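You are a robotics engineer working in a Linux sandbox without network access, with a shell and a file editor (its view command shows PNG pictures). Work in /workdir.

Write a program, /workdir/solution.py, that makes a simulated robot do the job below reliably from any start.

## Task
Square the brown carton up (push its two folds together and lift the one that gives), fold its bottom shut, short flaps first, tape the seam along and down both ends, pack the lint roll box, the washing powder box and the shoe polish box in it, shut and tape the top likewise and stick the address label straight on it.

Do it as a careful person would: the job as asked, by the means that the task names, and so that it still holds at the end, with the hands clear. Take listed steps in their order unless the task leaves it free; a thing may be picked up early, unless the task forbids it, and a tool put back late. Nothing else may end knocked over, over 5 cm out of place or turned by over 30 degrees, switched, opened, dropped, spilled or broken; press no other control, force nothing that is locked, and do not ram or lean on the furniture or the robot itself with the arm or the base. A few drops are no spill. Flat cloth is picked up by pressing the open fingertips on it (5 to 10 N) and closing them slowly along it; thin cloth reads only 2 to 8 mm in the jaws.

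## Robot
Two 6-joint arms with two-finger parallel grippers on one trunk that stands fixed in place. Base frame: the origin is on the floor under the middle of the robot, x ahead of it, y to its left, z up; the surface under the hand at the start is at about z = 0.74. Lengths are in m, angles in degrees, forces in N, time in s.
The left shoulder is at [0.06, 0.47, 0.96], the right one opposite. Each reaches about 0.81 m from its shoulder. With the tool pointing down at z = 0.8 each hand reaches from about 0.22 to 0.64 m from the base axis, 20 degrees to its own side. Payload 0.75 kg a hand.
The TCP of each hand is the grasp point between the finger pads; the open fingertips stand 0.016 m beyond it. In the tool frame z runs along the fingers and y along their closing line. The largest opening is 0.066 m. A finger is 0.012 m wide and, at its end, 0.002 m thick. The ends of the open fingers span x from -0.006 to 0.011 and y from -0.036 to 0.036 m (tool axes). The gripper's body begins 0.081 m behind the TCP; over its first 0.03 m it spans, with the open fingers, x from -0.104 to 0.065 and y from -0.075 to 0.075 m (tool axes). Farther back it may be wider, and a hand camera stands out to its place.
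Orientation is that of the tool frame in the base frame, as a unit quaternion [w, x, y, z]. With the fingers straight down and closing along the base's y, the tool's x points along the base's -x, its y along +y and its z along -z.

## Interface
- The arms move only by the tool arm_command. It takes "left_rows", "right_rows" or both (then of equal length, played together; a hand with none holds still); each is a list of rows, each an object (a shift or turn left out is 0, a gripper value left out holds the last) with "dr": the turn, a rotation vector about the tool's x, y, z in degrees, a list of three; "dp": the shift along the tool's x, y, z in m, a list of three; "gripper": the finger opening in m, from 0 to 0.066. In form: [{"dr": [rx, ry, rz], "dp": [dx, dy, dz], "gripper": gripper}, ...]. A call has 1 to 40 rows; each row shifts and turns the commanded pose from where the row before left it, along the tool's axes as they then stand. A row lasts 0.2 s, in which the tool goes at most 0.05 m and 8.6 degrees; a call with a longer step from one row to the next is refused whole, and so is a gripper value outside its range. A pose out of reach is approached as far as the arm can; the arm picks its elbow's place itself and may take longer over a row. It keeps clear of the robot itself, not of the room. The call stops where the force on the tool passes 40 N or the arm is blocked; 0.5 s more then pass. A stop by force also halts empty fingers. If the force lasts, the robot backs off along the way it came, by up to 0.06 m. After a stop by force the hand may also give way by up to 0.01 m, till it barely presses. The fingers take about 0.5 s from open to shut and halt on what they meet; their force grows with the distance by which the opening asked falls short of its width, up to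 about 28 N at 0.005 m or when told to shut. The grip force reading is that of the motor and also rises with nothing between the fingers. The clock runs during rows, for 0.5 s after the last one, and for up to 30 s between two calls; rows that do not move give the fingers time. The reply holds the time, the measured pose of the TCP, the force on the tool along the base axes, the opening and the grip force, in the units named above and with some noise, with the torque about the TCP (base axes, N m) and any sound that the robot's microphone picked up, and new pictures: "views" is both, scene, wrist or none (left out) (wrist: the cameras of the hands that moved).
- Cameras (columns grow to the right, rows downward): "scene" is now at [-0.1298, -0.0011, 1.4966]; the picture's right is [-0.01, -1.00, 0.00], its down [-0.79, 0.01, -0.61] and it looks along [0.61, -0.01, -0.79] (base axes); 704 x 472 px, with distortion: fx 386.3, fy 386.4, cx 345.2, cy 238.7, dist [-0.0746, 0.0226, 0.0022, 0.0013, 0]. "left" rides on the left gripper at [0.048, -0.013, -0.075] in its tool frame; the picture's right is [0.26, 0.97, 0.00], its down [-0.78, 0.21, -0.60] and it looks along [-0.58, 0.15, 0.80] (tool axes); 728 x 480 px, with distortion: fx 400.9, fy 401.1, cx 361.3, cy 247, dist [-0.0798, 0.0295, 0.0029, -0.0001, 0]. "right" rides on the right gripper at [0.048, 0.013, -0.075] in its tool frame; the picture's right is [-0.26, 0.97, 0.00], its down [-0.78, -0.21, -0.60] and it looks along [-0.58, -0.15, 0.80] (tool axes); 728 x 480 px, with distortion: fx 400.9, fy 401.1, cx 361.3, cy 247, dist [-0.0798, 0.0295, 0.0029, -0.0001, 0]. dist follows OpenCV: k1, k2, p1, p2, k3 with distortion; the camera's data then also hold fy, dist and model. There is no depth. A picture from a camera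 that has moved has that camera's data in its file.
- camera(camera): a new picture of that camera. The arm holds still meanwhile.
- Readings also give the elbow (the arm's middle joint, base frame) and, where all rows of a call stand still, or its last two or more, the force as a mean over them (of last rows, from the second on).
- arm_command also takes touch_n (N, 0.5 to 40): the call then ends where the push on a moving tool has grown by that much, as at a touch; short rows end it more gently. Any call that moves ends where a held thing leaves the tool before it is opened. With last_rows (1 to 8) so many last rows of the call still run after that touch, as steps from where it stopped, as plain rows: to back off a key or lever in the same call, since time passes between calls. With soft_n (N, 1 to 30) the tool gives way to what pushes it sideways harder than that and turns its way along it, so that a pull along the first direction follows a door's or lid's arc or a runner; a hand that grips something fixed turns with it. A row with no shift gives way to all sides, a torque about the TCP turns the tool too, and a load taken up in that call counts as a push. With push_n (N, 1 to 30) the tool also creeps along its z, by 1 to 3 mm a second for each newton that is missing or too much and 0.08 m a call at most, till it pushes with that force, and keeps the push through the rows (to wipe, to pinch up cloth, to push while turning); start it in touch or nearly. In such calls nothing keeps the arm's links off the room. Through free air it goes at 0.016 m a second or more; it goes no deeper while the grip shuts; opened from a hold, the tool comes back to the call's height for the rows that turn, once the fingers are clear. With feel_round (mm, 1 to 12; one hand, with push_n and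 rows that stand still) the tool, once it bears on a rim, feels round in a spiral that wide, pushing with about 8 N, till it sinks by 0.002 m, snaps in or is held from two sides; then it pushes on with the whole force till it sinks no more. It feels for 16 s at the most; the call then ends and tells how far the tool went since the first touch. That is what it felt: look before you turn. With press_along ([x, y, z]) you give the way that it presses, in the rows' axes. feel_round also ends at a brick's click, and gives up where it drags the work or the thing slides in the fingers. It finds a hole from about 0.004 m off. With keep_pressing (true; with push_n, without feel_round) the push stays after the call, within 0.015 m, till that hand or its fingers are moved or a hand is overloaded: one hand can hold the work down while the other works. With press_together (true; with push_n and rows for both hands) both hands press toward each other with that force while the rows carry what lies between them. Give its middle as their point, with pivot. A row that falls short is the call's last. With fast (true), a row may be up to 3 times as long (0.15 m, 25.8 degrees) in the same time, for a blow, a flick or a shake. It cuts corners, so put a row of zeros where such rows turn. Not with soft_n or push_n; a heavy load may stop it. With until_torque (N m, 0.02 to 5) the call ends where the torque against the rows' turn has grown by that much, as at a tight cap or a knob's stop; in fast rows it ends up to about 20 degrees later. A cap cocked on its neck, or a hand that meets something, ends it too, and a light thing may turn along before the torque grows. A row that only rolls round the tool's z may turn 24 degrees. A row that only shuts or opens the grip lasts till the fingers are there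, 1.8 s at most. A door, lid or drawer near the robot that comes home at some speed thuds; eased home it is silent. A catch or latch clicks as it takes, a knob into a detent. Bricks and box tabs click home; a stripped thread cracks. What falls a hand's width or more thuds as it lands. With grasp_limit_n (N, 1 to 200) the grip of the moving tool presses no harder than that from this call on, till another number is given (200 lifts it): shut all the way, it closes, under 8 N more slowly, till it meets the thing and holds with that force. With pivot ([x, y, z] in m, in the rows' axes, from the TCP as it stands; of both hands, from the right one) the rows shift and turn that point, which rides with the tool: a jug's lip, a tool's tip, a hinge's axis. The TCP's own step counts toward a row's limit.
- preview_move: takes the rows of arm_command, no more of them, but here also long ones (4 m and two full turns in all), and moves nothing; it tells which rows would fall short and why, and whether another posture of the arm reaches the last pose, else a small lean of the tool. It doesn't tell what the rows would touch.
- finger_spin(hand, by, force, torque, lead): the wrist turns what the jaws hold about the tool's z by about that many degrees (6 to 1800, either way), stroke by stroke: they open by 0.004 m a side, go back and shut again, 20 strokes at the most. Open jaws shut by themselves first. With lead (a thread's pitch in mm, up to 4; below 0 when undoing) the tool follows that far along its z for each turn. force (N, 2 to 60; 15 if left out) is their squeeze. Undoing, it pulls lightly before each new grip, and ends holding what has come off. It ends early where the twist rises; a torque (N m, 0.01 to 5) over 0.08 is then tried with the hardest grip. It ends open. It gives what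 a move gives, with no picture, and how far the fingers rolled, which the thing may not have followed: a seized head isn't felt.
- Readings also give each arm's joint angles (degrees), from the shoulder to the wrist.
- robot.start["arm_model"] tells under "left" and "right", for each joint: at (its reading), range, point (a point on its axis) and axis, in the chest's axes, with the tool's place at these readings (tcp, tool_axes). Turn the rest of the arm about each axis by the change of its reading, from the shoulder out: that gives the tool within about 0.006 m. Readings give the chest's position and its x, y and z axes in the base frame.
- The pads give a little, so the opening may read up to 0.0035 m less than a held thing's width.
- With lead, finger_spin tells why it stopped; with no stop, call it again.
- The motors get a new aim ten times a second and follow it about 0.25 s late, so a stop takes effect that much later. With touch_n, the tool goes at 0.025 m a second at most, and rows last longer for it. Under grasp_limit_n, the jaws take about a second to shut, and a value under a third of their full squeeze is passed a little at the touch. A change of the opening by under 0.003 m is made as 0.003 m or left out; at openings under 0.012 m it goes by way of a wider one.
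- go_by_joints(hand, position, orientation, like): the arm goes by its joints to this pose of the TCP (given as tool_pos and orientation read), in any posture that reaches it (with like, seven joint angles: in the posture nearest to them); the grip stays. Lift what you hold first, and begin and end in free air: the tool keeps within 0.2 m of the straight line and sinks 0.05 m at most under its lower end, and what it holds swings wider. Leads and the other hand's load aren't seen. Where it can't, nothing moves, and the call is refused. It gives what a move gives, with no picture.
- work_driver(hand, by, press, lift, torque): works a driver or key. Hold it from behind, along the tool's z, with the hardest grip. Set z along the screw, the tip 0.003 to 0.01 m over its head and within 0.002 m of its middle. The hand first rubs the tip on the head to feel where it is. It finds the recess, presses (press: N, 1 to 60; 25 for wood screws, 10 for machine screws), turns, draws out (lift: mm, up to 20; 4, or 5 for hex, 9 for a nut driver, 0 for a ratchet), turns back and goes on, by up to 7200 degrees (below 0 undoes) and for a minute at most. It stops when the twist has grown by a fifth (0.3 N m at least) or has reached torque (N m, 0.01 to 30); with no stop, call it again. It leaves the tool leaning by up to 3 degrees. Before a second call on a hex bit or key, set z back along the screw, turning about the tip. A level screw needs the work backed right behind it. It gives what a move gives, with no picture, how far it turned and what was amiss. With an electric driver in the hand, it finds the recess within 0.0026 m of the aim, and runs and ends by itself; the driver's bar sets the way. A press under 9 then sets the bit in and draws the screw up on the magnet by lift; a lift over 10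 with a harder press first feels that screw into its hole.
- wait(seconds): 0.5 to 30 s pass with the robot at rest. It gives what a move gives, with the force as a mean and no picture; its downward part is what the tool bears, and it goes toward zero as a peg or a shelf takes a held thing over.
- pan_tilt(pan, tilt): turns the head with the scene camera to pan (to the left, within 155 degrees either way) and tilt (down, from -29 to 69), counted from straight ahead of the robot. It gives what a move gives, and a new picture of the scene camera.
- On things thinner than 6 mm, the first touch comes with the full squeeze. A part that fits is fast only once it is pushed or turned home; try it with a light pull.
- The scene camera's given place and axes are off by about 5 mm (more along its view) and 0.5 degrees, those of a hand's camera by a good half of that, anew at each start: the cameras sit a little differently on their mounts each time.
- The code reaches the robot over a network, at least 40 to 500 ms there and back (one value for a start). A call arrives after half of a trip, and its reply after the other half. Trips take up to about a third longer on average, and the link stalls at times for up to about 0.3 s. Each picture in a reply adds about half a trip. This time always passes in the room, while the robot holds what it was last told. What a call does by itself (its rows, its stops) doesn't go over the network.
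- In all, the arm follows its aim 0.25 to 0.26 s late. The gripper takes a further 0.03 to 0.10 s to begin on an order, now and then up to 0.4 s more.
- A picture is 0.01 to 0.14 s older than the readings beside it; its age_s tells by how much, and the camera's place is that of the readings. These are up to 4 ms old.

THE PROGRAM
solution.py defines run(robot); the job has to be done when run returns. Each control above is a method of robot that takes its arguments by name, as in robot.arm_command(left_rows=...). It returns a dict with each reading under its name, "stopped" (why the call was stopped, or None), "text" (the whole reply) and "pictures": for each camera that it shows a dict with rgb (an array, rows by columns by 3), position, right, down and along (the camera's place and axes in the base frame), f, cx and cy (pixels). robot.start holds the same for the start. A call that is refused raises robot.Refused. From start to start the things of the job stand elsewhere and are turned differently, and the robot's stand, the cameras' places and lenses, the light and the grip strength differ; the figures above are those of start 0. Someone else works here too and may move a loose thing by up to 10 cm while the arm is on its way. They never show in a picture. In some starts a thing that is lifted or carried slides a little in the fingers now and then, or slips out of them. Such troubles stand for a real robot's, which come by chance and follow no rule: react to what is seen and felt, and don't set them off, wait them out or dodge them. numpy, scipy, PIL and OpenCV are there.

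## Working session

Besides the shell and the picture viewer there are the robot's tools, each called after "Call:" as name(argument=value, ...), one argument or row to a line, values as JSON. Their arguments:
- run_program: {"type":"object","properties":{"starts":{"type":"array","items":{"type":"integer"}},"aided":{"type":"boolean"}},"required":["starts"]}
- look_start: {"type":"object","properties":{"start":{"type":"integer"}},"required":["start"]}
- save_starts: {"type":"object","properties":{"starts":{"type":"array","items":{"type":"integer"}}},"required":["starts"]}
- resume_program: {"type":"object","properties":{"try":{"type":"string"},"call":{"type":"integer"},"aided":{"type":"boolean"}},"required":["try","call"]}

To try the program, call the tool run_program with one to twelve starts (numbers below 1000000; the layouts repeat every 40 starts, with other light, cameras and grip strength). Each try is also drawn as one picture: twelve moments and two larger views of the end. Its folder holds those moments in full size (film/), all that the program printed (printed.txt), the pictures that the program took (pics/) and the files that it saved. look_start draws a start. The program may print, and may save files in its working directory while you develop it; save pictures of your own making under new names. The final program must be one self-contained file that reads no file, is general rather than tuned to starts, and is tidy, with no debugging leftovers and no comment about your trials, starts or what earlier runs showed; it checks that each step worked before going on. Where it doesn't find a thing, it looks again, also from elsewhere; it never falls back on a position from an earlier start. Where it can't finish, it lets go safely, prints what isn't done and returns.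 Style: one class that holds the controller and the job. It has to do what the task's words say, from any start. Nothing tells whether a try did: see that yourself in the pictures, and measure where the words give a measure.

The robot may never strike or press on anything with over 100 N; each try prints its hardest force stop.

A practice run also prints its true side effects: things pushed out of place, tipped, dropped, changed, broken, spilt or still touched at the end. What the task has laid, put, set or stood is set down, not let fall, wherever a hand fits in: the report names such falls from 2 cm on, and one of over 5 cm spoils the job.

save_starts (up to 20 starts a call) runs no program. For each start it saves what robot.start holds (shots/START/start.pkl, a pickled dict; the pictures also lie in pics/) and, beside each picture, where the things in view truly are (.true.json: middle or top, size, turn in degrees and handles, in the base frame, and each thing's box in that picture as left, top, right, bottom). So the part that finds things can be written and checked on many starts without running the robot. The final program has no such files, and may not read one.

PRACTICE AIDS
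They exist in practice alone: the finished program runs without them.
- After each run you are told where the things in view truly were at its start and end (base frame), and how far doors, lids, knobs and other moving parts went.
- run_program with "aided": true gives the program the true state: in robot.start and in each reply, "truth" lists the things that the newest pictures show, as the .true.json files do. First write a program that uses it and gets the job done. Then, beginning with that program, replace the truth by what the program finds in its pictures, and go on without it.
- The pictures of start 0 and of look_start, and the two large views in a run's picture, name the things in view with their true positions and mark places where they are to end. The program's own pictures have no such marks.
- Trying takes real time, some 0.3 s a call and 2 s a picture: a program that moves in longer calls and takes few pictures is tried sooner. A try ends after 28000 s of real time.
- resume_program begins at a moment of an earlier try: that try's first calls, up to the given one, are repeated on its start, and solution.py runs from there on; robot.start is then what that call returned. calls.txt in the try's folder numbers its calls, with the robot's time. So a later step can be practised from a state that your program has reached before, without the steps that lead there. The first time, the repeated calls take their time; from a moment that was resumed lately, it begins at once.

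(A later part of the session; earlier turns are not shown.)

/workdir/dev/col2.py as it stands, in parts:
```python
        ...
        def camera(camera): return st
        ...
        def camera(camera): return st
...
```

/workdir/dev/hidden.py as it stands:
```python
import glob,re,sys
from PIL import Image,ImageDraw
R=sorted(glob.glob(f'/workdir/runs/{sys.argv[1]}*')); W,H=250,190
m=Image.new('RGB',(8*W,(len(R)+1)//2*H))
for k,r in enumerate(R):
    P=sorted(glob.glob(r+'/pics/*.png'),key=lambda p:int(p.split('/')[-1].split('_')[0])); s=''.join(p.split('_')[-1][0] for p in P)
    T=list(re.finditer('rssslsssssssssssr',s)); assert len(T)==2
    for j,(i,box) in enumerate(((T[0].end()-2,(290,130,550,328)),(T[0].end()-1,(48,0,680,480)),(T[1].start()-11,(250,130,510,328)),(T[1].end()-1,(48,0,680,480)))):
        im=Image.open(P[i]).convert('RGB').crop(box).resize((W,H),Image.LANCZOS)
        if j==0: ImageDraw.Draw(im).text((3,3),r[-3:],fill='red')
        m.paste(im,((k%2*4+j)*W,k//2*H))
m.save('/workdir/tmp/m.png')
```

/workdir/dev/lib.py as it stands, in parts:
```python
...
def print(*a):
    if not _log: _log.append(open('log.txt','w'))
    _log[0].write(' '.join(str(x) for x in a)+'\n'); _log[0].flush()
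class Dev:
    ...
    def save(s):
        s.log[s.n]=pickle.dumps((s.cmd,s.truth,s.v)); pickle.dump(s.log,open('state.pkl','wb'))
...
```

View /workdir/tmp/m2.png

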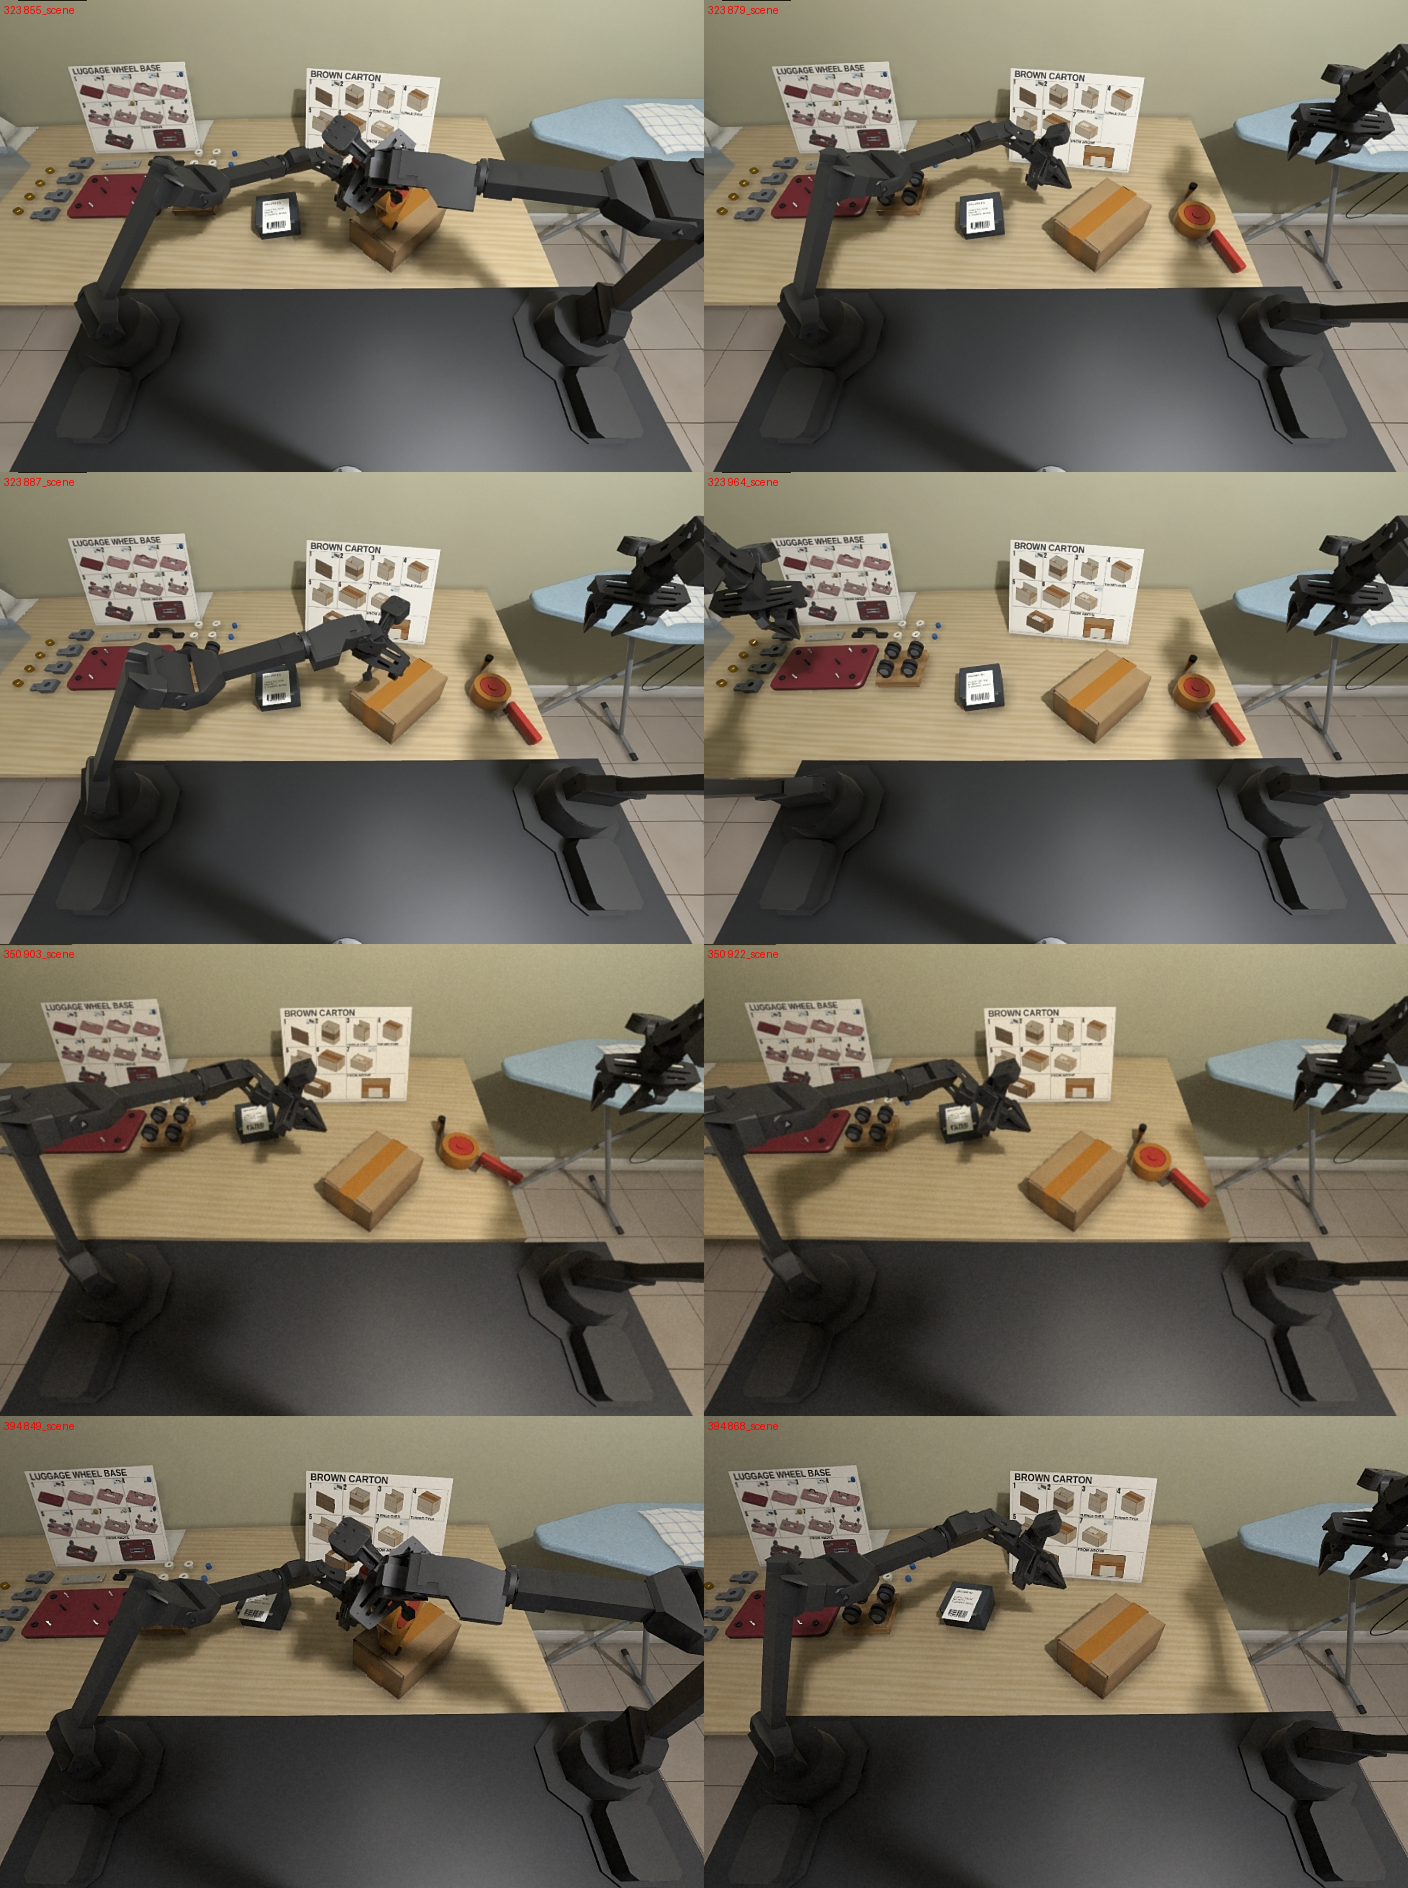

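```bash
cd /workdir && cat > dev/drops.py <<'E'
import glob,re,sys
for r in sorted(glob.glob('runs/20[0-9]_*')+glob.glob('runs/21[0-9]_*')):
    if not re.match(sys.argv[1],r.split('/')[1]): continue
    try: C=[l.split() for l in open(r+'/calls.txt') if l[0].isdigit()]
    except Exception: continue
    P=sorted(glob.glob(r+'/pics/*.png'),key=lambda p:int(p.split('/')[-1].split('_')[0]))[3:]
    s=''.join(p.split('_')[-1][0] for p in P)
    cams=[i for i,c in enumerate(C) if c[3] in('camera','pan_tilt')]
    if len(cams)!=len(s): print(r,'mismatch',len(cams),len(s)); continue
    for m in re.finditer('rssslssssss',s):
        i=cams[m.end()-1]
        if m.end()>=len(cams): continue
        j=cams[m.end()]
        d=[('%.1f'%(float(C[k][1])-float(C[k-1][1])))+('j' if C[k][3][0]=='g' else '') for k in range(i+1,j)]
        print(r[5:],C[i][0],len(d),' '.join(d[6:]))
E
python dev/drops.py '20[2-6]' | cut -c1-140
```

```text
202_start220 337 0 
202_start220 861 0 
202_start242 314 0 
202_start242 814 0 
202_start251 338 0 
202_start251 441 0 
202_start251 935 1 
202_start259 283 0 
202_start259 483 1 
202_start259 959 1 
202_start59 275 1 
202_start59 382 1 
202_start59 903 0 
202_start68 311 0 
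202_start68 782 0 
202_start73 331 1 
202_start73 816 0 
203_start200 268 1 
203_start211 275 1 
203_start219 309 1 
203_start251 272 1 
203_start259 280 1 
203_start259 377 0 
203_start59 306 1 
203_start71 281 0 
203_start73 368 1 
204_start289 342 21 1.8 2.2 3.6 7.1 3.1 3.5 5.0 1.1j 7.5 1.8 1.9 1.7 1.3 6.9 1.2j
204_start289 783 20 2.1 3.9 7.0 3.1 3.5 5.0 1.1j 6.8 1.8 1.9 1.7 1.3 6.7 1.1j
204_start290 361 22 1.1 1.6 2.0 3.3 7.1 3.0 3.4 4.8 1.0j 7.4 1.6 1.8 1.5 1.3 6.4 1.0j
204_start290 819 22 1.3 1.5 2.0 3.4 7.0 3.1 3.4 4.6 1.0j 7.2 1.6 1.8 1.5 1.2 6.5 0.9j
204_start292 307 21 1.4 1.8 3.7 6.7 2.8 3.3 4.7 0.8j 6.5 1.4 1.6 1.5 1.0 6.2 0.8j
204_start292 794 21 1.4 1.9 3.2 6.9 2.8 3.5 4.9 0.8j 6.5 1.4 1.6 1.5 1.0 6.1 0.8j
204_start294 320 20 4.0 7.1 3.0 3.1 4.4 3.2 1.1j 7.4 1.5 1.8 1.6 1.2 6.4 1.0j
204_start294 425 22 1.6 2.0 3.6 7.0 3.1 3.0 4.4 3.3 1.0j 7.4 1.6 1.8 1.5 1.2 6.5 1.0j
204_start294 909 22 1.2 1.8 2.0 3.8 7.0 3.0 3.0 6.9 1.0j 7.4 1.6 1.8 1.6 1.2 6.4 0.9j
204_start297 383 23 1.5 1.9 3.4 6.9 2.9 3.2 2.4 5.8 1.3 0.9j 7.4 1.5 1.7 1.6 1.1 6.6 0.9j
204_start297 928 22 1.1 1.6 1.9 3.5 7.2 2.9 3.0 7.0 1.0j 7.4 1.5 1.7 1.5 1.2 6.6 0.9j
204_start298 316 20 1.8 3.5 7.0 2.9 3.0 4.7 0.9j 7.3 1.4 1.7 1.4 1.1 6.5 0.8j
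204_start298 749 21 1.4 1.9 3.7 6.9 2.8 2.9 4.8 0.9j 7.2 1.5 1.6 1.4 1.1 6.5 0.8j
204_start301 344 25 1.1 1.1 1.6 1.9 3.8 7.0 2.9 3.2 1.6 6.7 1.3 1.0j 7.1 1.6 1.8 1.6 1.2 6.6 0.9j
204_start301 860 22 1.2 1.5 2.0 3.8 7.0 2.9 3.2 6.9 0.9j 6.6 1.6 1.7 1.5 1.2 6.6 0.9j
204_start302 299 22 1.1 1.4 1.9 3.6 6.9 2.9 3.1 4.5 0.8j 7.3 1.5 1.6 1.5 1.0 6.3 0.9j
204_start302 800 21 1.5 1.8 3.7 6.9 2.9 3.2 4.5 0.8j 7.3 1.4 1.7 1.4 1.1 6.4 0.8j
204_start303 365 21 1.4 1.8 3.2 7.0 2.8 3.5 5.0 0.7j 7.3 1.3 1.6 1.4 0.9 6.3 0.7j
204_start303 846 21 1.3 1.8 3.2 6.8 2.8 3.3 5.2 0.8j 7.2 1.3 1.6 1.5 1.0 6.2 0.8j
204_start303 922 21 1.4 1.8 3.1 7.0 2.8 3.2 5.0 0.8j 7.2 1.4 1.6 1.3 1.0 6.2 0.8j
204_start305 328 22 1.2 1.6 2.0 3.9 6.8 3.0 3.3 4.8 0.9j 7.3 1.6 1.8 1.5 1.2 6.7 1.0j
204_start305 793 21 1.6 2.0 3.8 6.9 2.9 3.3 4.8 1.0j 7.2 1.6 1.8 1.6 1.2 6.6 1.0j
204_start305 873 23 1.2 1.1 1.6 2.0 3.8 7.1 3.0 3.2 4.9 0.9j 7.2 1.6 1.8 1.6 1.2 6.6 1.0j
204_start307 305 22 1.5 1.9 3.7 6.8 2.9 3.1 4.4 3.1 0.9j 6.7 1.5 1.7 1.5 1.1 6.3 0.9j
204_start307 760 23 1.1 1.1 1.5 1.9 3.5 6.9 2.9 2.9 6.8 0.9j 7.3 1.5 1.7 1.5 1.1 6.3 0.9j
205_start308 332 20 2.1 3.9 7.1 3.0 3.5 4.7 1.1j 7.5 1.6 1.9 1.6 1.3 6.5 1.1j
205_start308 829 20 2.1 3.6 7.1 3.1 3.4 4.7 1.1j 7.5 1.7 1.8 1.7 1.3 6.5 1.0j
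205_start309 327 22 1.1 1.8 1.9 3.4 7.0 3.0 3.2 4.5 1.0j 7.3 1.6 1.7 1.6 1.1 6.4 0.9j
205_start309 860 21 1.5 2.0 3.9 6.9 3.1 3.2 4.6 1.0j 7.4 1.6 1.7 1.5 1.2 6.4 1.0j
205_start311 304 21 1.7 2.0 3.4 7.1 3.1 3.7 5.1 1.1j 6.7 1.6 1.9 1.7 1.2 6.5 1.0j
205_start311 790 21 1.7 2.1 3.4 7.4 3.0 3.4 5.3 1.0j 7.5 1.7 1.9 1.6 1.3 6.5 1.0j
205_start312 297 21 1.8 3.7 6.8 2.9 2.9 4.3 3.4 0.8j 7.3 1.5 1.6 1.5 1.1 6.1 0.8j
205_start312 830 21 1.5 1.8 3.5 6.8 2.9 2.8 7.1 0.9j 7.3 1.4 1.6 1.5 1.1 6.3 0.8j
205_start313 322 22 1.1 1.6 2.0 3.3 7.0 3.0 3.6 4.9 1.0j 6.6 1.5 1.8 1.5 1.2 6.3 1.0j
205_start313 773 21 1.5 2.0 3.4 6.9 3.0 3.5 5.0 1.0j 6.6 1.5 1.8 1.5 1.1 6.4 1.0j
205_start314 300 21 1.7 2.1 3.9 7.0 3.1 3.6 4.9 1.1j 6.8 1.7 1.9 1.7 1.4 6.7 1.1j
205_start314 763 21 1.7 2.1 4.0 7.1 3.2 3.4 4.9 1.2j 6.9 1.7 1.9 1.7 1.4 6.5 1.1j
205_start315 303 22 1.2 1.6 2.1 3.5 6.9 3.0 3.3 5.3 1.0j 7.5 1.7 1.8 1.7 1.2 6.7 1.1j
205_start315 851 20 2.0 3.7 6.9 3.0 4.0 5.2 1.1j 6.7 1.6 1.9 1.6 1.3 6.7 1.1j
205_start317 328 20 1.9 3.3 6.7 2.9 3.6 4.7 0.9j 6.5 1.5 1.7 1.5 1.1 6.1 0.9j
205_start317 808 20 1.9 3.5 6.7 2.9 3.6 4.7 0.9j 6.5 1.5 1.7 1.5 1.1 6.2 0.9j
205_start318 320 21 1.4 1.8 3.7 6.6 2.9 3.2 4.9 0.9j 6.4 1.4 1.7 1.4 1.0 6.3 0.9j
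205_start318 788 21 1.5 1.8 3.5 6.6 2.9 3.4 4.9 0.8j 6.5 1.4 1.6 1.6 1.0 6.3 0.8j
205_start319 360 22 1.2 1.7 2.0 3.9 6.9 3.0 3.5 4.8 1.0j 7.5 1.6 1.8 1.6 1.2 6.7 1.0j
205_start319 879 23 1.2 1.2 1.8 2.0 3.4 7.2 3.0 3.1 5.0 1.1j 7.5 1.6 1.8 1.6 1.3 6.6 1.1j
205_start336 360 23 1.4 1.8 3.6 6.6 2.8 3.2 2.2 5.6 1.1 0.8j 7.2 1.4 1.6 1.3 1.0 6.4 0.8j
205_start336 812 21 1.4 1.8 3.6 6.8 2.8 2.9 6.7 0.7j 7.1 1.3 1.6 1.4 0.9 6.5 0.8j
205_start339 307 21 1.4 1.7 3.6 6.8 2.8 3.0 4.4 0.8j 7.2 1.4 1.5 1.4 1.0 6.2 0.8j
205_start339 778 22 0.9 1.4 1.8 3.6 6.8 2.7 3.1 4.4 0.8j 6.8 1.4 1.5 1.4 1.0 6.2 0.8j
206_start320 280 22 1.3 1.7 2.1 3.8 7.1 3.1 3.3 4.9 1.1j 7.3 1.7 1.9 1.6 1.3 6.8 1.1j
206_start320 816 21 1.6 2.1 3.9 7.2 3.0 3.3 5.0 1.1j 7.1 1.7 1.8 1.7 1.3 6.7 1.1j
206_start323 325 24 1.2 1.6 2.0 3.8 7.1 3.0 3.3 5.4 2.5 1.4 1.0j 6.6 1.6 1.8 1.6 1.2 6.4 1.0j
206_start323 814 22 1.2 1.5 2.1 3.8 7.1 3.0 3.3 7.3 1.0j 6.6 1.6 1.8 1.6 1.2 6.4 1.1j
206_start323 893 23 1.2 1.2 1.6 2.1 3.8 7.0 3.0 3.4 7.3 1.0j 6.6 1.6 1.8 1.6 1.2 6.4 1.0j
206_start324 394 20 1.9 3.4 7.1 2.9 3.4 4.6 1.0j 7.4 1.7 1.8 1.5 1.2 6.6 1.0j
206_start324 834 20 1.9 3.8 7.1 2.9 3.3 4.8 0.9j 7.5 1.5 1.8 1.6 1.2 6.8 1.0j
206_start327 300 22 1.5 2.1 3.8 7.0 2.9 3.2 4.4 3.2 1.0j 7.4 1.6 1.7 1.6 1.1 6.5 1.0j
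206_start327 765 21 1.5 2.0 3.8 6.9 3.0 3.2 6.9 0.9j 7.2 1.6 1.7 1.6 1.1 6.4 1.0j
206_start331 281 22 1.2 1.6 2.0 3.8 6.9 3.0 3.6 5.1 1.0j 6.6 1.7 1.8 1.6 1.2 6.5 1.1j
206_start331 798 21 1.6 2.1 3.8 7.1 3.0 3.1 5.2 1.1j 6.6 1.7 1.9 1.6 1.2 6.5 1.0j
206_start333 304 21 1.5 1.8 3.7 6.9 2.9 3.1 4.7 0.9j 7.2 1.5 1.7 1.4 1.1 6.3 0.9j
206_start333 785 21 1.5 1.9 3.6 7.0 2.9 3.2 4.7 0.8j 7.3 1.5 1.7 1.5 1.0 6.3 0.9j
206_start340 323 21 1.5 1.9 3.5 7.0 2.9 3.3 5.0 0.9j 6.5 1.5 1.7 1.4 1.1 6.4 0.9j
206_start340 823 20 1.9 3.3 7.0 2.9 3.3 5.1 0.8j 6.6 1.4 1.7 1.5 1.1 6.3 0.9j
206_start344 279 22 1.1 1.5 2.0 3.3 7.1 2.9 3.4 4.4 0.9j 7.4 1.6 2.0 1.5 1.1 6.4 1.0j
206_start344 760 21 1.6 1.9 3.6 6.7 3.0 3.2 4.6 0.9j 7.0 1.6 1.7 1.5 1.2 6.4 0.9j
206_start350 351 22 1.4 1.9 3.2 6.7 2.8 3.5 3.1 6.5 0.8j 6.5 1.4 1.6 1.5 1.0 6.5 0.8j
206_start350 845 20 1.5 1.9 3.3 6.8 2.9 3.4 7.5 0.9j 3.7 1.6 1.5 1.0 6.3 0.8j
206_start354 294 21 1.4 1.8 3.6 6.7 2.9 3.3 4.4 0.8j 6.5 1.4 1.6 1.4 1.0 6.3 0.8j
206_start354 795 21 1.4 1.9 3.6 6.8 2.9 3.0 4.7 0.8j 6.5 1.4 1.6 1.4 1.0 6.3 0.8j
206_start356 318 22 1.1 1.5 1.9 3.3 6.9 2.9 3.3 4.3 0.9j 7.3 1.5 1.9 1.5 1.1 6.3 0.9j
206_start356 782 21 1.5 1.9 3.4 6.7 2.9 3.3 4.5 0.9j 7.3 1.5 1.7 1.5 1.1 6.3 0.9j
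206_start394 303 22 1.1 1.6 2.0 3.8 6.8 3.0 3.2 4.6 1.0j 6.7 1.6 1.7 1.6 1.1 6.7 0.9j
206_start394 813 17 1.6 1.9 3.8 7.0 3.0 2.9 1.8 1.6 1.1 3.2 1.0j
```

```bash
cd /workdir && sed -i "s/T=list(re.finditer('rssslsssssssssssr',s)); assert len(T)==2/T=list(re.finditer('(?<=r)sssls{11,}r',s))/; s/(T\[1\].start()-11,/(T[1].start()-12,/; s/(T\[1\].end()-1,/(T[-1].end()-1,/" dev/hidden.py && python dev/hidden.py 206_
```

```text
(no output)
```

View /workdir/tmp/m.png

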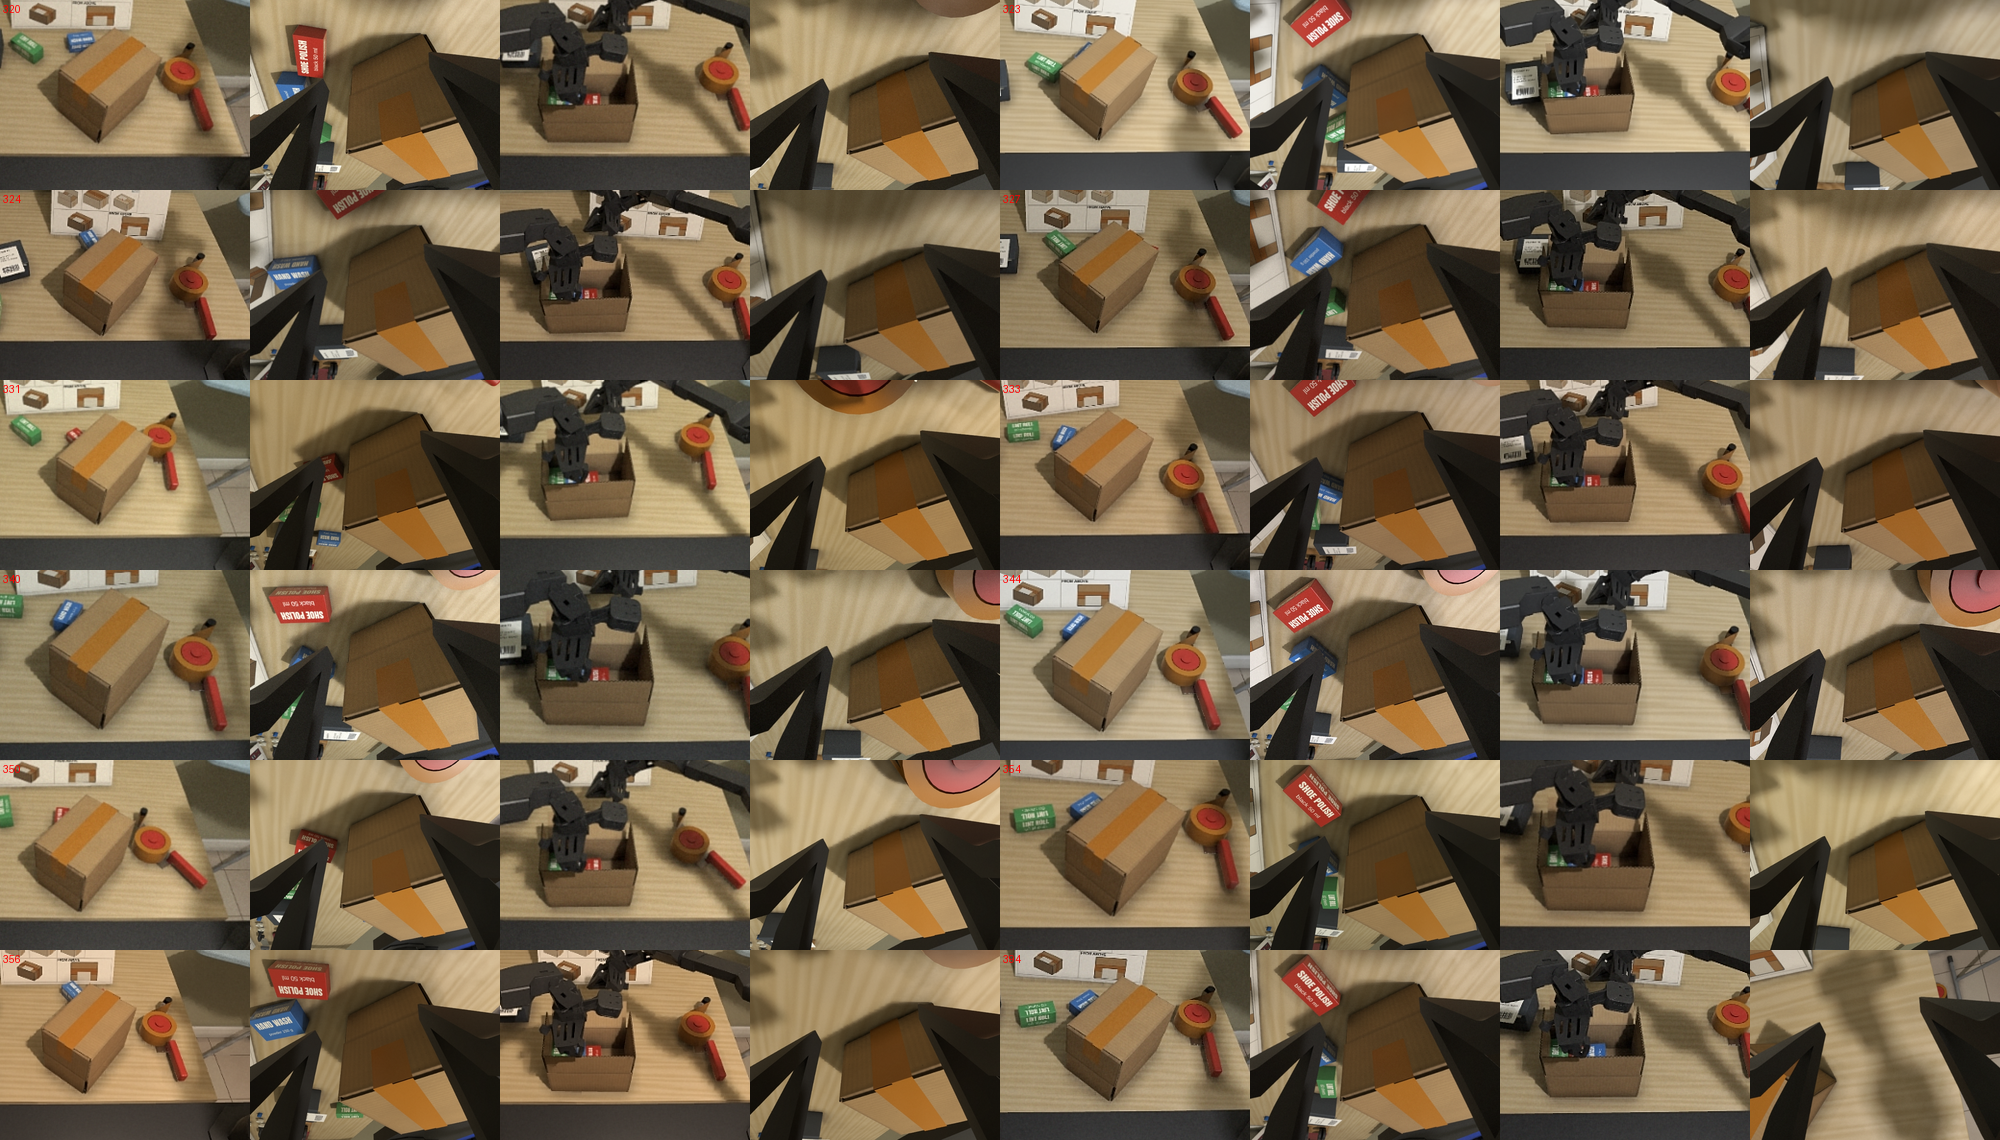

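```bash
cd /workdir && grep -n "def peek_gun" -A14 -r dev/*.py src/*.py | head -60; grep -n "def gun_truth" -A22 dev/job.py | head -40; sed -n 1,60p src/c_things.py; head -3 runs/206_start394/calls.txt
cat > solution.py <<'E'
import numpy as np
def show(r,tag):
    print(tag,r.get('time'),r.get('right_tool_pos'),r.get('right_orientation'),r.get('right_width'),r.get('right_finger_force'),r.get('right_joint angles'),r.get('stopped'))
    for t in r.get('truth',[]) or []:
        if 'gun' in str(t)[:80]: print('   ',t)
def run(robot):
    show(robot.start,'start'); print(robot.start['text'][:900])
    for c in ('scene','right','left'): show(robot.camera(camera=c),c)
    for i in range(4):
        show(robot.wait(seconds=1.5),'wait'); show(robot.camera(camera='right'),'cam')
E
```

```text
dev/har.py:64:    def peek_gun(s):
dev/har.py-65-        if s.spy: s.shoot('scene'); s.gun_truth()
dev/har.py-66-    def peek_roller(s,t): roller_truth(s,'@'+','.join(f'{x:.3g}' for x in t))
dev/har.py-67-    once=0
dev/har.py-68-    def taped(s): return super().taped() or s.once
dev/har.py-69-    def skip(s,l): del l[s.until:]; del l[:s.done]
dev/har.py-70-    def stage(s): s.done+=1; s.mark(f'STAGE{s.done}')
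dev/har.py-71-    def trace_back(s): log(' < '.join(f.name for f in traceback.extract_tb(sys.exc_info()[2])[::-1])); s.peek(*GOODS,'address label','red tape gun'); s.mark('FAILED')
dev/har.py-72-    def peek(s,*names,head=None):
dev/har.py-73-        if s.spy: s.shoot('scene',head); s.say(*names)
dev/har.py-74-def find_mark(st):
dev/har.py-75-    F=[]
dev/har.py-76-    for lg in sorted(glob.glob('/workdir/runs/*/log.txt'),reverse=True):
dev/har.py-77-        for n,t in re.findall(r'== mark (\d+) \S* t=(\d+)',open(lg).read()):
dev/har.py-78-            if abs(int(t)-st['time'])<15:


# The things: sizes in m. The gun's axes are x toward its nose, y to the side that trails, z toward its hub.
GOODS = {"lint roll box": ("green", vec(0.105, 0.047, 0.047)), "washing powder box": ("blue", vec(0.085, 0.052, 0.04)),
         "shoe polish box": ("red", vec(0.08, 0.045, 0.036))}
LONG, SHORT, WALL, FLAP, FLOOR = 0.1135, 0.0785, 0.051, 0.075, 0.007
NEAR, FAR, RIGHT, LEFT = range(4)
SQUEEZE, LEANS, PACKING_LEANS = 6, (10, 25, -10, 33, 40, -25, 48, 55, -40), (10, 20)
# A fingertip holds on card only end on, or else slanting across its closing line: the tool's pitch and spin for that.
DRAGGING = (85, 0), (85, 90), (85, -90), (80, 0), (48, 90), (48, -90), (53, 90), (53, -90), (40, 90), (40, -90)
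# Close to the shoulder, an upright finger digs in as it drags; one that points back doesn't.
TRAILING = (130, 90), (127, -90)
# Places along the open carton, and the tilts with which a hand gets there past the short flaps.
TILTS = (-0.085, -0.02, 0.02, 0.085), (-27, 0, 0, 27)
FLAT, FOLD_SHIFT = vec(0.372, 0.25), 0.073
LABEL, FEEDER_TOP = vec(0.114, 0.076), TABLE + 0.075
ROLL, ROLLER, HANDLE = vec(0.0325, 0.01, 0.001), vec(0.141, -0.051, 0.001), vec(-0.091, -0.017, 0.002)
GRIP, ROLLER_RADIUS, ROLLER_END, ON_TOP, TAIL = vec(-0.066, -0.018, -0.003), 0.0125, 0.0265, 0.0115, -0.052
NOSE, SLIP, DANGLING = 0.15, (-0.012, -0.004), vec(0.47, -0.37, 1.12)
LIES = {0: (0, 0.029), 180: (0, 0.029), 90: (7, 0.046), -90: (21, 0.051)}
SEAM = ((-0.16, 0.035, 15), (-0.16, TAIL, 18), (-0.126, 0.015, 18), (0, ON_TOP, 4),
        (0.11, ON_TOP, -45), (0.145, -0.006, -50), (0.145, -0.018, -63))
GUN_SPHERES = np.r_[[(*(ROLL + 0.03 * heading(a)), 0.027) for a in range(0, 360, 45)],
                    rod(ROLLER - 0.018 * Z, ROLLER + 0.018 * Z, 0.014, 3), rod((-0.15, -0.017, 0), (0.11, -0.03, 0), 0.016, 8)]
SHAPES = {"gun": (((0.13, 0.024, 0.044), HANDLE), ((0.106, 0.06, 0.06), ROLL), ((0.06, 0.106, 0.06), ROLL),
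                  ((0.085, 0.085, 0.06), ROLL), ((0.08, 0.06, 0.056), (0.115, -0.035))),
          "label": (((0.145, 0.12, 0.076), (0.0145, 0)),), "flat": (((*FLAT, 0.011), NONE),),
          **{name: ((size, NONE),) for name, (_, size) in GOODS.items()}}

# Where both arms reach the carton best: x, y and the heading of its seam, for standing it up, shutting and packing it.
STANDING, PACKING = vec(0.34, -0.08, 95), vec(0.335, 0.0, 90)
SHUTTING = np.linspace((0.39, -0.14, 136), (0.385, -0.08, 141.5), 7)


def blocks(name, place):
    return [on_table(place, size, offset) for size, offset in SHAPES[name]]


def box_model(size):
    def model(p):
        faces = cuboid(vec(p[0], p[1], TABLE + size[2] / 2), turn(Z, p[2]), size / 2)
        return faces, rims(faces)
    return model


def flat_model(p):
    """The flat carton from above: p is its middle and the heading toward its left fold."""
    along, across, centre = heading(p[2]), heading(p[2] - 90), vec(p[0], p[1], TABLE + 0.011)
    faces = [quad(centre + along * s + across * t, along * length, across * width)
             for s, length in ((0.111, 0.075), (-0.075, 0.111)) for t, width in ((-0.088, 0.037), (0, 0.051), (0.088, 0.037))]
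    return faces, rims(faces)


def tube_model(p):
    """The opened carton on its side: p is the middle of its lower wall, its heading and the angle at its left fold."""
    along, across = heading(p[2]), heading(p[2] - 90)
    long, short = along * 0.112, (Z * sin(p[3]) - along * cos(p[3])) * 0.0765
    centre = vec(p[0], p[1], TABLE + 0.003) + short
    faces = [quad(centre + s * out + across * t, side, across * width) for out, side in ((short, long), (long, short))
             for s in (-1, 1) for t, width in ((-0.088, 0.037), (0, 0.051), (0.088, 0.037))]
1 2.1 s arm_command
2 3.1 s go_by_joints
3 6.1 s arm_command
```

Call:
resume_program(
  try="206_start394",
  call=824,
  aided=true,
)

```text
start 394: the program ran to its end; ended at 1693 s after 11 calls; force stops 0; side effects: post gun is still touched; picture: runs/207_start394/film.png
truly, at the start (base frame, m): lint roll box middle [0.526, 0.053, 0.763], turned 11.0 degrees; brown carton inside top [0.269, -0.074, 0.818], turned -83.0 degrees; washing powder box middle [0.566, -0.092, 0.76], turned 40.0 degrees; shoe polish box middle [0.583, -0.235, 0.758], turned 48.0 degrees; address label middle [0.517, 0.241, 0.815], turned -101.0 degrees; twin castor middle [0.505, 0.558, 0.784], turned -90.0 degrees; brown carton back wall middle [0.332, -0.217, 0.751], turned to 178.0 degrees (shut 90.0, open 0.0); brown carton left wall middle [0.309, -0.033, 0.748], turned to 2.0 degrees (shut 90.0, open 0.0); brown carton back top flap middle [0.42, -0.206, 0.751], turned to 0.0 degrees (shut 90.0, open 0.0); brown carton back bottom flap middle [0.244, -0.228, 0.751], turned to 0.0 degrees (shut 90.0, open 0.0); brown carton front top flap middle [0.402, -0.057, 0.742], turned to 0.0 degrees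 (shut 90.0, open 0.0); brown carton front bottom flap middle [0.225, -0.079, 0.742], turned to 0.0 degrees (shut 90.0, open 0.0); brown carton left top flap middle [0.394, -0.023, 0.748], turned to 0.0 degrees (shut 90.0, open 0.0); brown carton left bottom flap middle [0.225, -0.044, 0.748], turned to 0.0 degrees (shut 90.0, open 0.0); twin castor middle [0.505, 0.482, 0.784], turned -90.0 degrees; twin castor middle [0.585, 0.558, 0.784], turned -90.0 degrees
truly, at the end (base frame, m): brown carton middle [0.446, -0.093, 0.792], turned -45.0 degrees; address label middle [0.517, 0.241, 0.815], turned -101.0 degrees; red tape gun middle [0.548, -0.32, 1.013], turned 104.0 degrees; brown carton front top flap middle [0.418, -0.12, 0.843], turned to 90.3 degrees (shut 90.0, open 0.0); brown carton left top flap middle [0.341, -0.095, 0.839], turned to 90.0 degrees (shut 90.0, open 0.0); brown carton back top flap middle [0.366, -0.176, 0.843], turned to 90.3 degrees (shut 90.0, open 0.0); brown carton left wall middle [0.313, -0.069, 0.792], turned to 88.7 degrees (shut 90.0, open 0.0); brown carton back wall middle [0.338, -0.203, 0.792], turned to 91.3 degrees (shut 90.0, open 0.0); brown carton right wall middle [0.471, -0.228, 0.792], turned to 88.7 degrees (shut 90.0, open 0.0); label feeder middle [0.542, 0.236, 0.777], turned -101.0 degrees; leaflet middle [0.788, -0.088, 0.873], turned -97.0 degrees
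truly, parts that move: brown carton back wall turns from 90 (shut) to 0 (open) degrees: 178 at the start, 45 to 178 on the way, 91.3 at the end; brown carton left wall turns from 90 (shut) to 0 (open) degrees: 2 at the start, 2 to 135 on the way, 88.7 at the end; brown carton back top flap turns from 90 (shut) to 0 (open) degrees: 0 at the start, -0.6 to 90.8 on the way, 90.3 at the end; brown carton back bottom flap turns from 90 (shut) to 0 (open) degrees: 0 at the start, -8.6 to 90.3 on the way, 90 at the end; brown carton front top flap turns from 90 (shut) to 0 (open) degrees: 0 at the start, -94.2 to 90.5 on the way, 90.3 at the end; brown carton front bottom flap turns from 90 (shut) to 0 (open) degrees: 0 at the start, -0.6 to 91 on the way, 90 at the end; brown carton left top flap turns from 90 (shut) to 0 (open) degrees: 0 at the start, -13.8 to 103.6 on the way, 90 at the end; brown carton left bottom flap turns from 90 (shut) to 0 (open) degrees: 0 at the start, -13.9 to 104.6 on the way, 89.7 at the end
, 'size': [0.307, 0.125, 0.058], 'yaw': 104.0, 'tilt': 94, 'foot_top_z': [0.851, 1.174], 'handles': [[0.539, -0.321, 1.107]]}
left None None None None None None None
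    {'name': 'red tape gun', 'centre': [0.548, -0.32, 1.013], 'size': [0.307, 0.125, 0.058], 'yaw': 104.0, 'tilt': 94, 'foot_top_z': [0.851, 1.174], 'handles': [[0.539, -0.321, 1.107]]}
wait 1684.7 [0.5478, -0.3127, 1.0938] [0.286, -0.33, 0.878, 0.197] 0.0216 32.0 [7.0, 11.2, 0.0, 78.3, 32.4, 64.7, -41.6] None
    {'name': 'red tape gun', 'centre': [0.548, -0.32, 1.013], 'size': [0.307, 0.125, 0.058], 'yaw': 104.0, 'tilt': 94, 'foot_top_z': [0.851, 1.174], 'handles': [[0.539, -0.321, 1.107]]}
cam None None None None None None None
    {'name': 'red tape gun', 'centre': [0.548, -0.32, 1.013], 'size': [0.307, 0.125, 0.058], 'yaw': 104.0, 'tilt': 94, 'foot_top_z': [0.851, 1.174], 'handles': [[0.539, -0.321, 1.107]]}
wait 1687.4 [0.5478, -0.3126, 1.0938] [0.286, -0.33, 0.878, 0.197] 0.0216 33.1 [7.0, 11.2, 0.0, 78.3, 32.4, 64.7, -41.6] None
    {'name': 'red tape gun', 'centre': [0.548, -0.32, 1.013], 'size': [0.307, 0.125, 0.058], 'yaw': 104.0, 'tilt': 94, 'foot_top_z': [0.851, 1.174], 'handles': [[0.539, -0.321, 1.107]]}
cam None None None None None None None
    {'name': 'red tape gun', 'centre': [0.548, -0.32, 1.013], 'size': [0.307, 0.125, 0.058], 'yaw': 104.0, 'tilt': 94, 'foot_top_z': [0.851, 1.174], 'handles': [[0.539, -0.321, 1.107]]}
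wait 1690.0 [0.5478, -0.3126, 1.0938] [0.286, -0.33, 0.878, 0.197] 0.0216 32.5 [7.0, 11.2, 0.0, 78.3, 32.4, 64.7, -41.6] None
    {'name': 'red tape gun', 'centre': [0.548, -0.32, 1.013], 'size': [0.307, 0.125, 0.058], 'yaw': 104.0, 'tilt': 94, 'foot_top_z': [0.851, 1.174], 'handles': [[0.539, -0.321, 1.107]]}
cam None None None None None None None
    {'name': 'red tape gun', 'centre': [0.548, -0.32, 1.013], 'size': [0.307, 0.125, 0.058], 'yaw': 104.0, 'tilt': 94, 'foot_top_z': [0.851, 1.174], 'handles': [[0.539, -0.321, 1.107]]}
wait 1692.7 [0.5478, -0.3126, 1.0938] [0.286, -0.33, 0.878, 0.197] 0.0216 32.6 [7.0, 11.2, 0.0, 78.3, 32.4, 64.7, -41.6] None
    {'name': 'red tape gun', 'centre': [0.548, -0.32, 1.013], 'size': [0.307, 0.125, 0.058], 'yaw': 104.0, 'tilt': 94, 'foot_top_z': [0.851, 1.174], 'handles': [[0.539, -0.321, 1.107]]}
cam None None None None None None None
    {'name': 'red tape gun', 'centre': [0.548, -0.32, 1.013], 'size': [0.307, 0.125, 0.058], 'yaw': 104.0, 'tilt': 94, 'foot_top_z': [0.851, 1.174], 'handles': [[0.539, -0.321, 1.107]]}
```

```bash
cd /workdir && cp solution.py tmp/diag394.py; cp tmp/final_206.py solution.py
```

```text
(no output)
```

```bash
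cd /workdir && head -c 1800 runs/207_start394/printed.txt; ls runs/207_start394/pics; python - <<'E'
import glob
from PIL import Image
F=sorted(glob.glob('/workdir/runs/207_start394/pics/*.png'))
print(F)
F=[f for f in F if not f.split('/')[-1].startswith('000')][:3]
m=Image.new('RGB',(1456,960))
for i,f in enumerate(F): m.paste(Image.open(f).convert('RGB'),((i%2)*728,(i//2)*480))
m.save('/workdir/tmp/m.png')
E
grep -n "def gun_in_hand" -A10 src/*.py; grep -n "def sloping" -A6 src/*.py; grep -n "def gun_truth" -A14 dev/har.py
```

```text
start 1681.1 [0.5478, -0.3127, 1.0938] [0.286, -0.33, 0.878, 0.197] 0.0216 32.7 [7.0, 11.2, 0.0, 78.3, 32.4, 64.7, -41.6] None
    {'name': 'red tape gun', 'centre': [0.548, -0.32, 1.013], 'size': [0.307, 0.125, 0.058], 'yaw': 104.0, 'tilt': 94, 'foot_top_z': [0.851, 1.174], 'handles': [[0.539, -0.321, 1.107]]}
time: 1681.1
left_tool_pos: [0.4202, -0.0455, 0.9358]
left_orientation: [0.259, 0.676, 0.598, -0.343]
left_force: [7.0, -7.2, -1.5]
left_moment: [-0.09, -0.06, 0.14]
left_width: 0.0
left_finger_force: 26.3
left_joint angles: [42.9, 42.1, 0.0, 63.6, 53.0, 56.0, -78.1]
left_elbow: [0.2399, 0.3029, 1.1431]
right_tool_pos: [0.5478, -0.3127, 1.0938]
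right_orientation: [0.286, -0.33, 0.878, 0.197]
right_force: [-8.0, -0.1, -6.8]
right_moment: [-0.03, -0.11, -0.08]
right_width: 0.0216
right_finger_force: 32.7
right_joint angles: [7.0, 11.2, 0.0, 78.3, 32.4, 64.7, -41.6]
right_elbow: [0.1762, -0.4561, 1.243]
left joints allow a turn about the tool's z of: [90.0, -250.0]
chest position: [-0.0001, -0.0001, 0.9603]
chest axes: [[1.0, 0.0, -0.0001], [0.0, 1.0, 0.0], [0.0001, 0.0, 1.0]]
head pan, tilt: [0.0, 55.0]
scene None None None None None None None
    {'name': 'red tape gun', 'centre': [0.548, -0.32, 1.013], 'size': [0.307, 0.125, 0.058], 'yaw': 104.0, 'tilt': 94, 'foot_top_z': [0.851, 1.174], 'handles': [[0.539, -0.321, 1.107]]}
right None None None None None None None
    {'name': 'red tape gun', 'centre': [0.548, -0.32, 1.013], 'size': [0.307, 0.125, 0.058], 'yaw': 104.0, 'tilt': 94, 'foot_top_z': [0.851, 1.174], 'handles': [[0.539, -0.321, 1.107]]}
left None None None None None None None
    {'name': 'red tape gun', 'centre': [0.548, -0.32, 1.013], 'size': [0.307, 0.125, 0.058], 'yaw': 104.0, 'tilt': 94, 'foot_top_z': [0.851, 1.174], 'handles': [[0.539, -0.321, 1.1889_scene.json
889_scene.png
890_right.json
890_right.png
891_left.json
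891_left.png
893_right.json
893_right.png
895_right.json
895_right.png
897_right.json
897_right.png
899_right.json
899_right.png
['/workdir/runs/207_start394/pics/889_scene.png', '/workdir/runs/207_start394/pics/890_right.png', '/workdir/runs/207_start394/pics/891_left.png', '/workdir/runs/207_start394/pics/893_right.png', '/workdir/runs/207_start394/pics/895_right.png', '/workdir/runs/207_start394/pics/897_right.png', '/workdir/runs/207_start394/pics/899_right.png']
src/c_things.py:107:def gun_in_hand(p):
src/c_things.py-108-    """The gun's origin and axes in the tool's: p is its swing, lean and twist in the jaws and its slip along x and z."""
src/c_things.py-109-    axes = (turn(Z, p[1]) @ turn(X, p[2]) @ turn(Y, p[0] - 90) @ DOWN @ turn(Z, 180)).T
src/c_things.py-110-    return -axes @ (GRIP + vec(p[3], 0, p[4])), axes
src/c_things.py-111-
src/c_things.py-112-
src/c_things.py-113-def carton_faces(centre, along, across, up, upper, lower):
src/c_things.py-114-    """The walls and flaps. Flap angles go by side: ahead along, back along, ahead across, back across."""
src/c_things.py-115-    faces = []
src/c_things.py-116-    for k, (out, edge, hinge) in enumerate(((along * LONG, across * SHORT, WALL - 0.003),
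src/c_things.py-117-                                            (-along * LONG, across * SHORT, WALL - 0.003),
src/a_head.py:94:def sloping(way, pitch):
src/a_head.py-95-    """Tool axes that point along a level way and down by the pitch, with the hand's camera beneath."""
src/a_head.py-96-    return frame(way * cos(pitch) - Z * sin(pitch), x=-way * sin(pitch) - Z * cos(pitch))
src/a_head.py-97-
src/a_head.py-98-
src/a_head.py-99-def slanting(way, cone, spin=90):
src/a_head.py-100-    """Tool axes that slant across the closing line toward a wall, from above or by the cone angle from the side."""
58:    def gun_truth(s):
59-        g=s.truth['red tape gun']; p,R,_=s.pose('right'); v=R.T@(np.array(g['centre'])-g['handles'][0]); o=R.T@(np.array(g['centre'])-p)
60-        sw=np.degrees(np.arctan2(v[0],v[2])); ln=np.degrees(np.arcsin(v[1]/np.linalg.norm(v)))+10.25
61-        A=gun_in_hand((sw,ln,0,0,0))[1]; rol=p+R@(o+A@ROLLER); c=s.truth['brown carton']; a=heading(c['yaw']+180); a=a*np.sign(a@heading(s.carton[2])); r=np.cross(Z,a)
62-        m=np.array(c['centre']); m=m-r*.076*np.sign((m-s.rim()[0])@r); m[2]=s.rim()[0][2]
63-        log(f'#{s.n} T gun sw {sw:.1f} play {ln:.1f} grip',(-A.T@o-GRIP).round(3),'roller s,t,z',vec((rol-m)@a,(rol-m)@r,(rol-m)[2]),f'lean {np.degrees(np.arcsin((R@A)[:,0]@a)):.0f}','C',m[:2],c['yaw'],c.get('tilt'),f"w{s.width('right')} N{s.reading['right_finger_force']:.0f} F{np.dot(s.reading['right_force'],a):.1f},{s.reading['right_force'][2]:.1f}",'e',((s.aim['right'][0]-p)*1000).round().astype(int))
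64-    def peek_gun(s):
65-        if s.spy: s.shoot('scene'); s.gun_truth()
66-    def peek_roller(s,t): roller_truth(s,'@'+','.join(f'{x:.3g}' for x in t))
67-    once=0
68-    def taped(s): return super().taped() or s.once
69-    def skip(s,l): del l[s.until:]; del l[:s.done]
70-    def stage(s): s.done+=1; s.mark(f'STAGE{s.done}')
71-    def trace_back(s): log(' < '.join(f.name for f in traceback.extract_tb(sys.exc_info()[2])[::-1])); s.peek(*GOODS,'address label','red tape gun'); s.mark('FAILED')
72-    def peek(s,*names,head=None):
```

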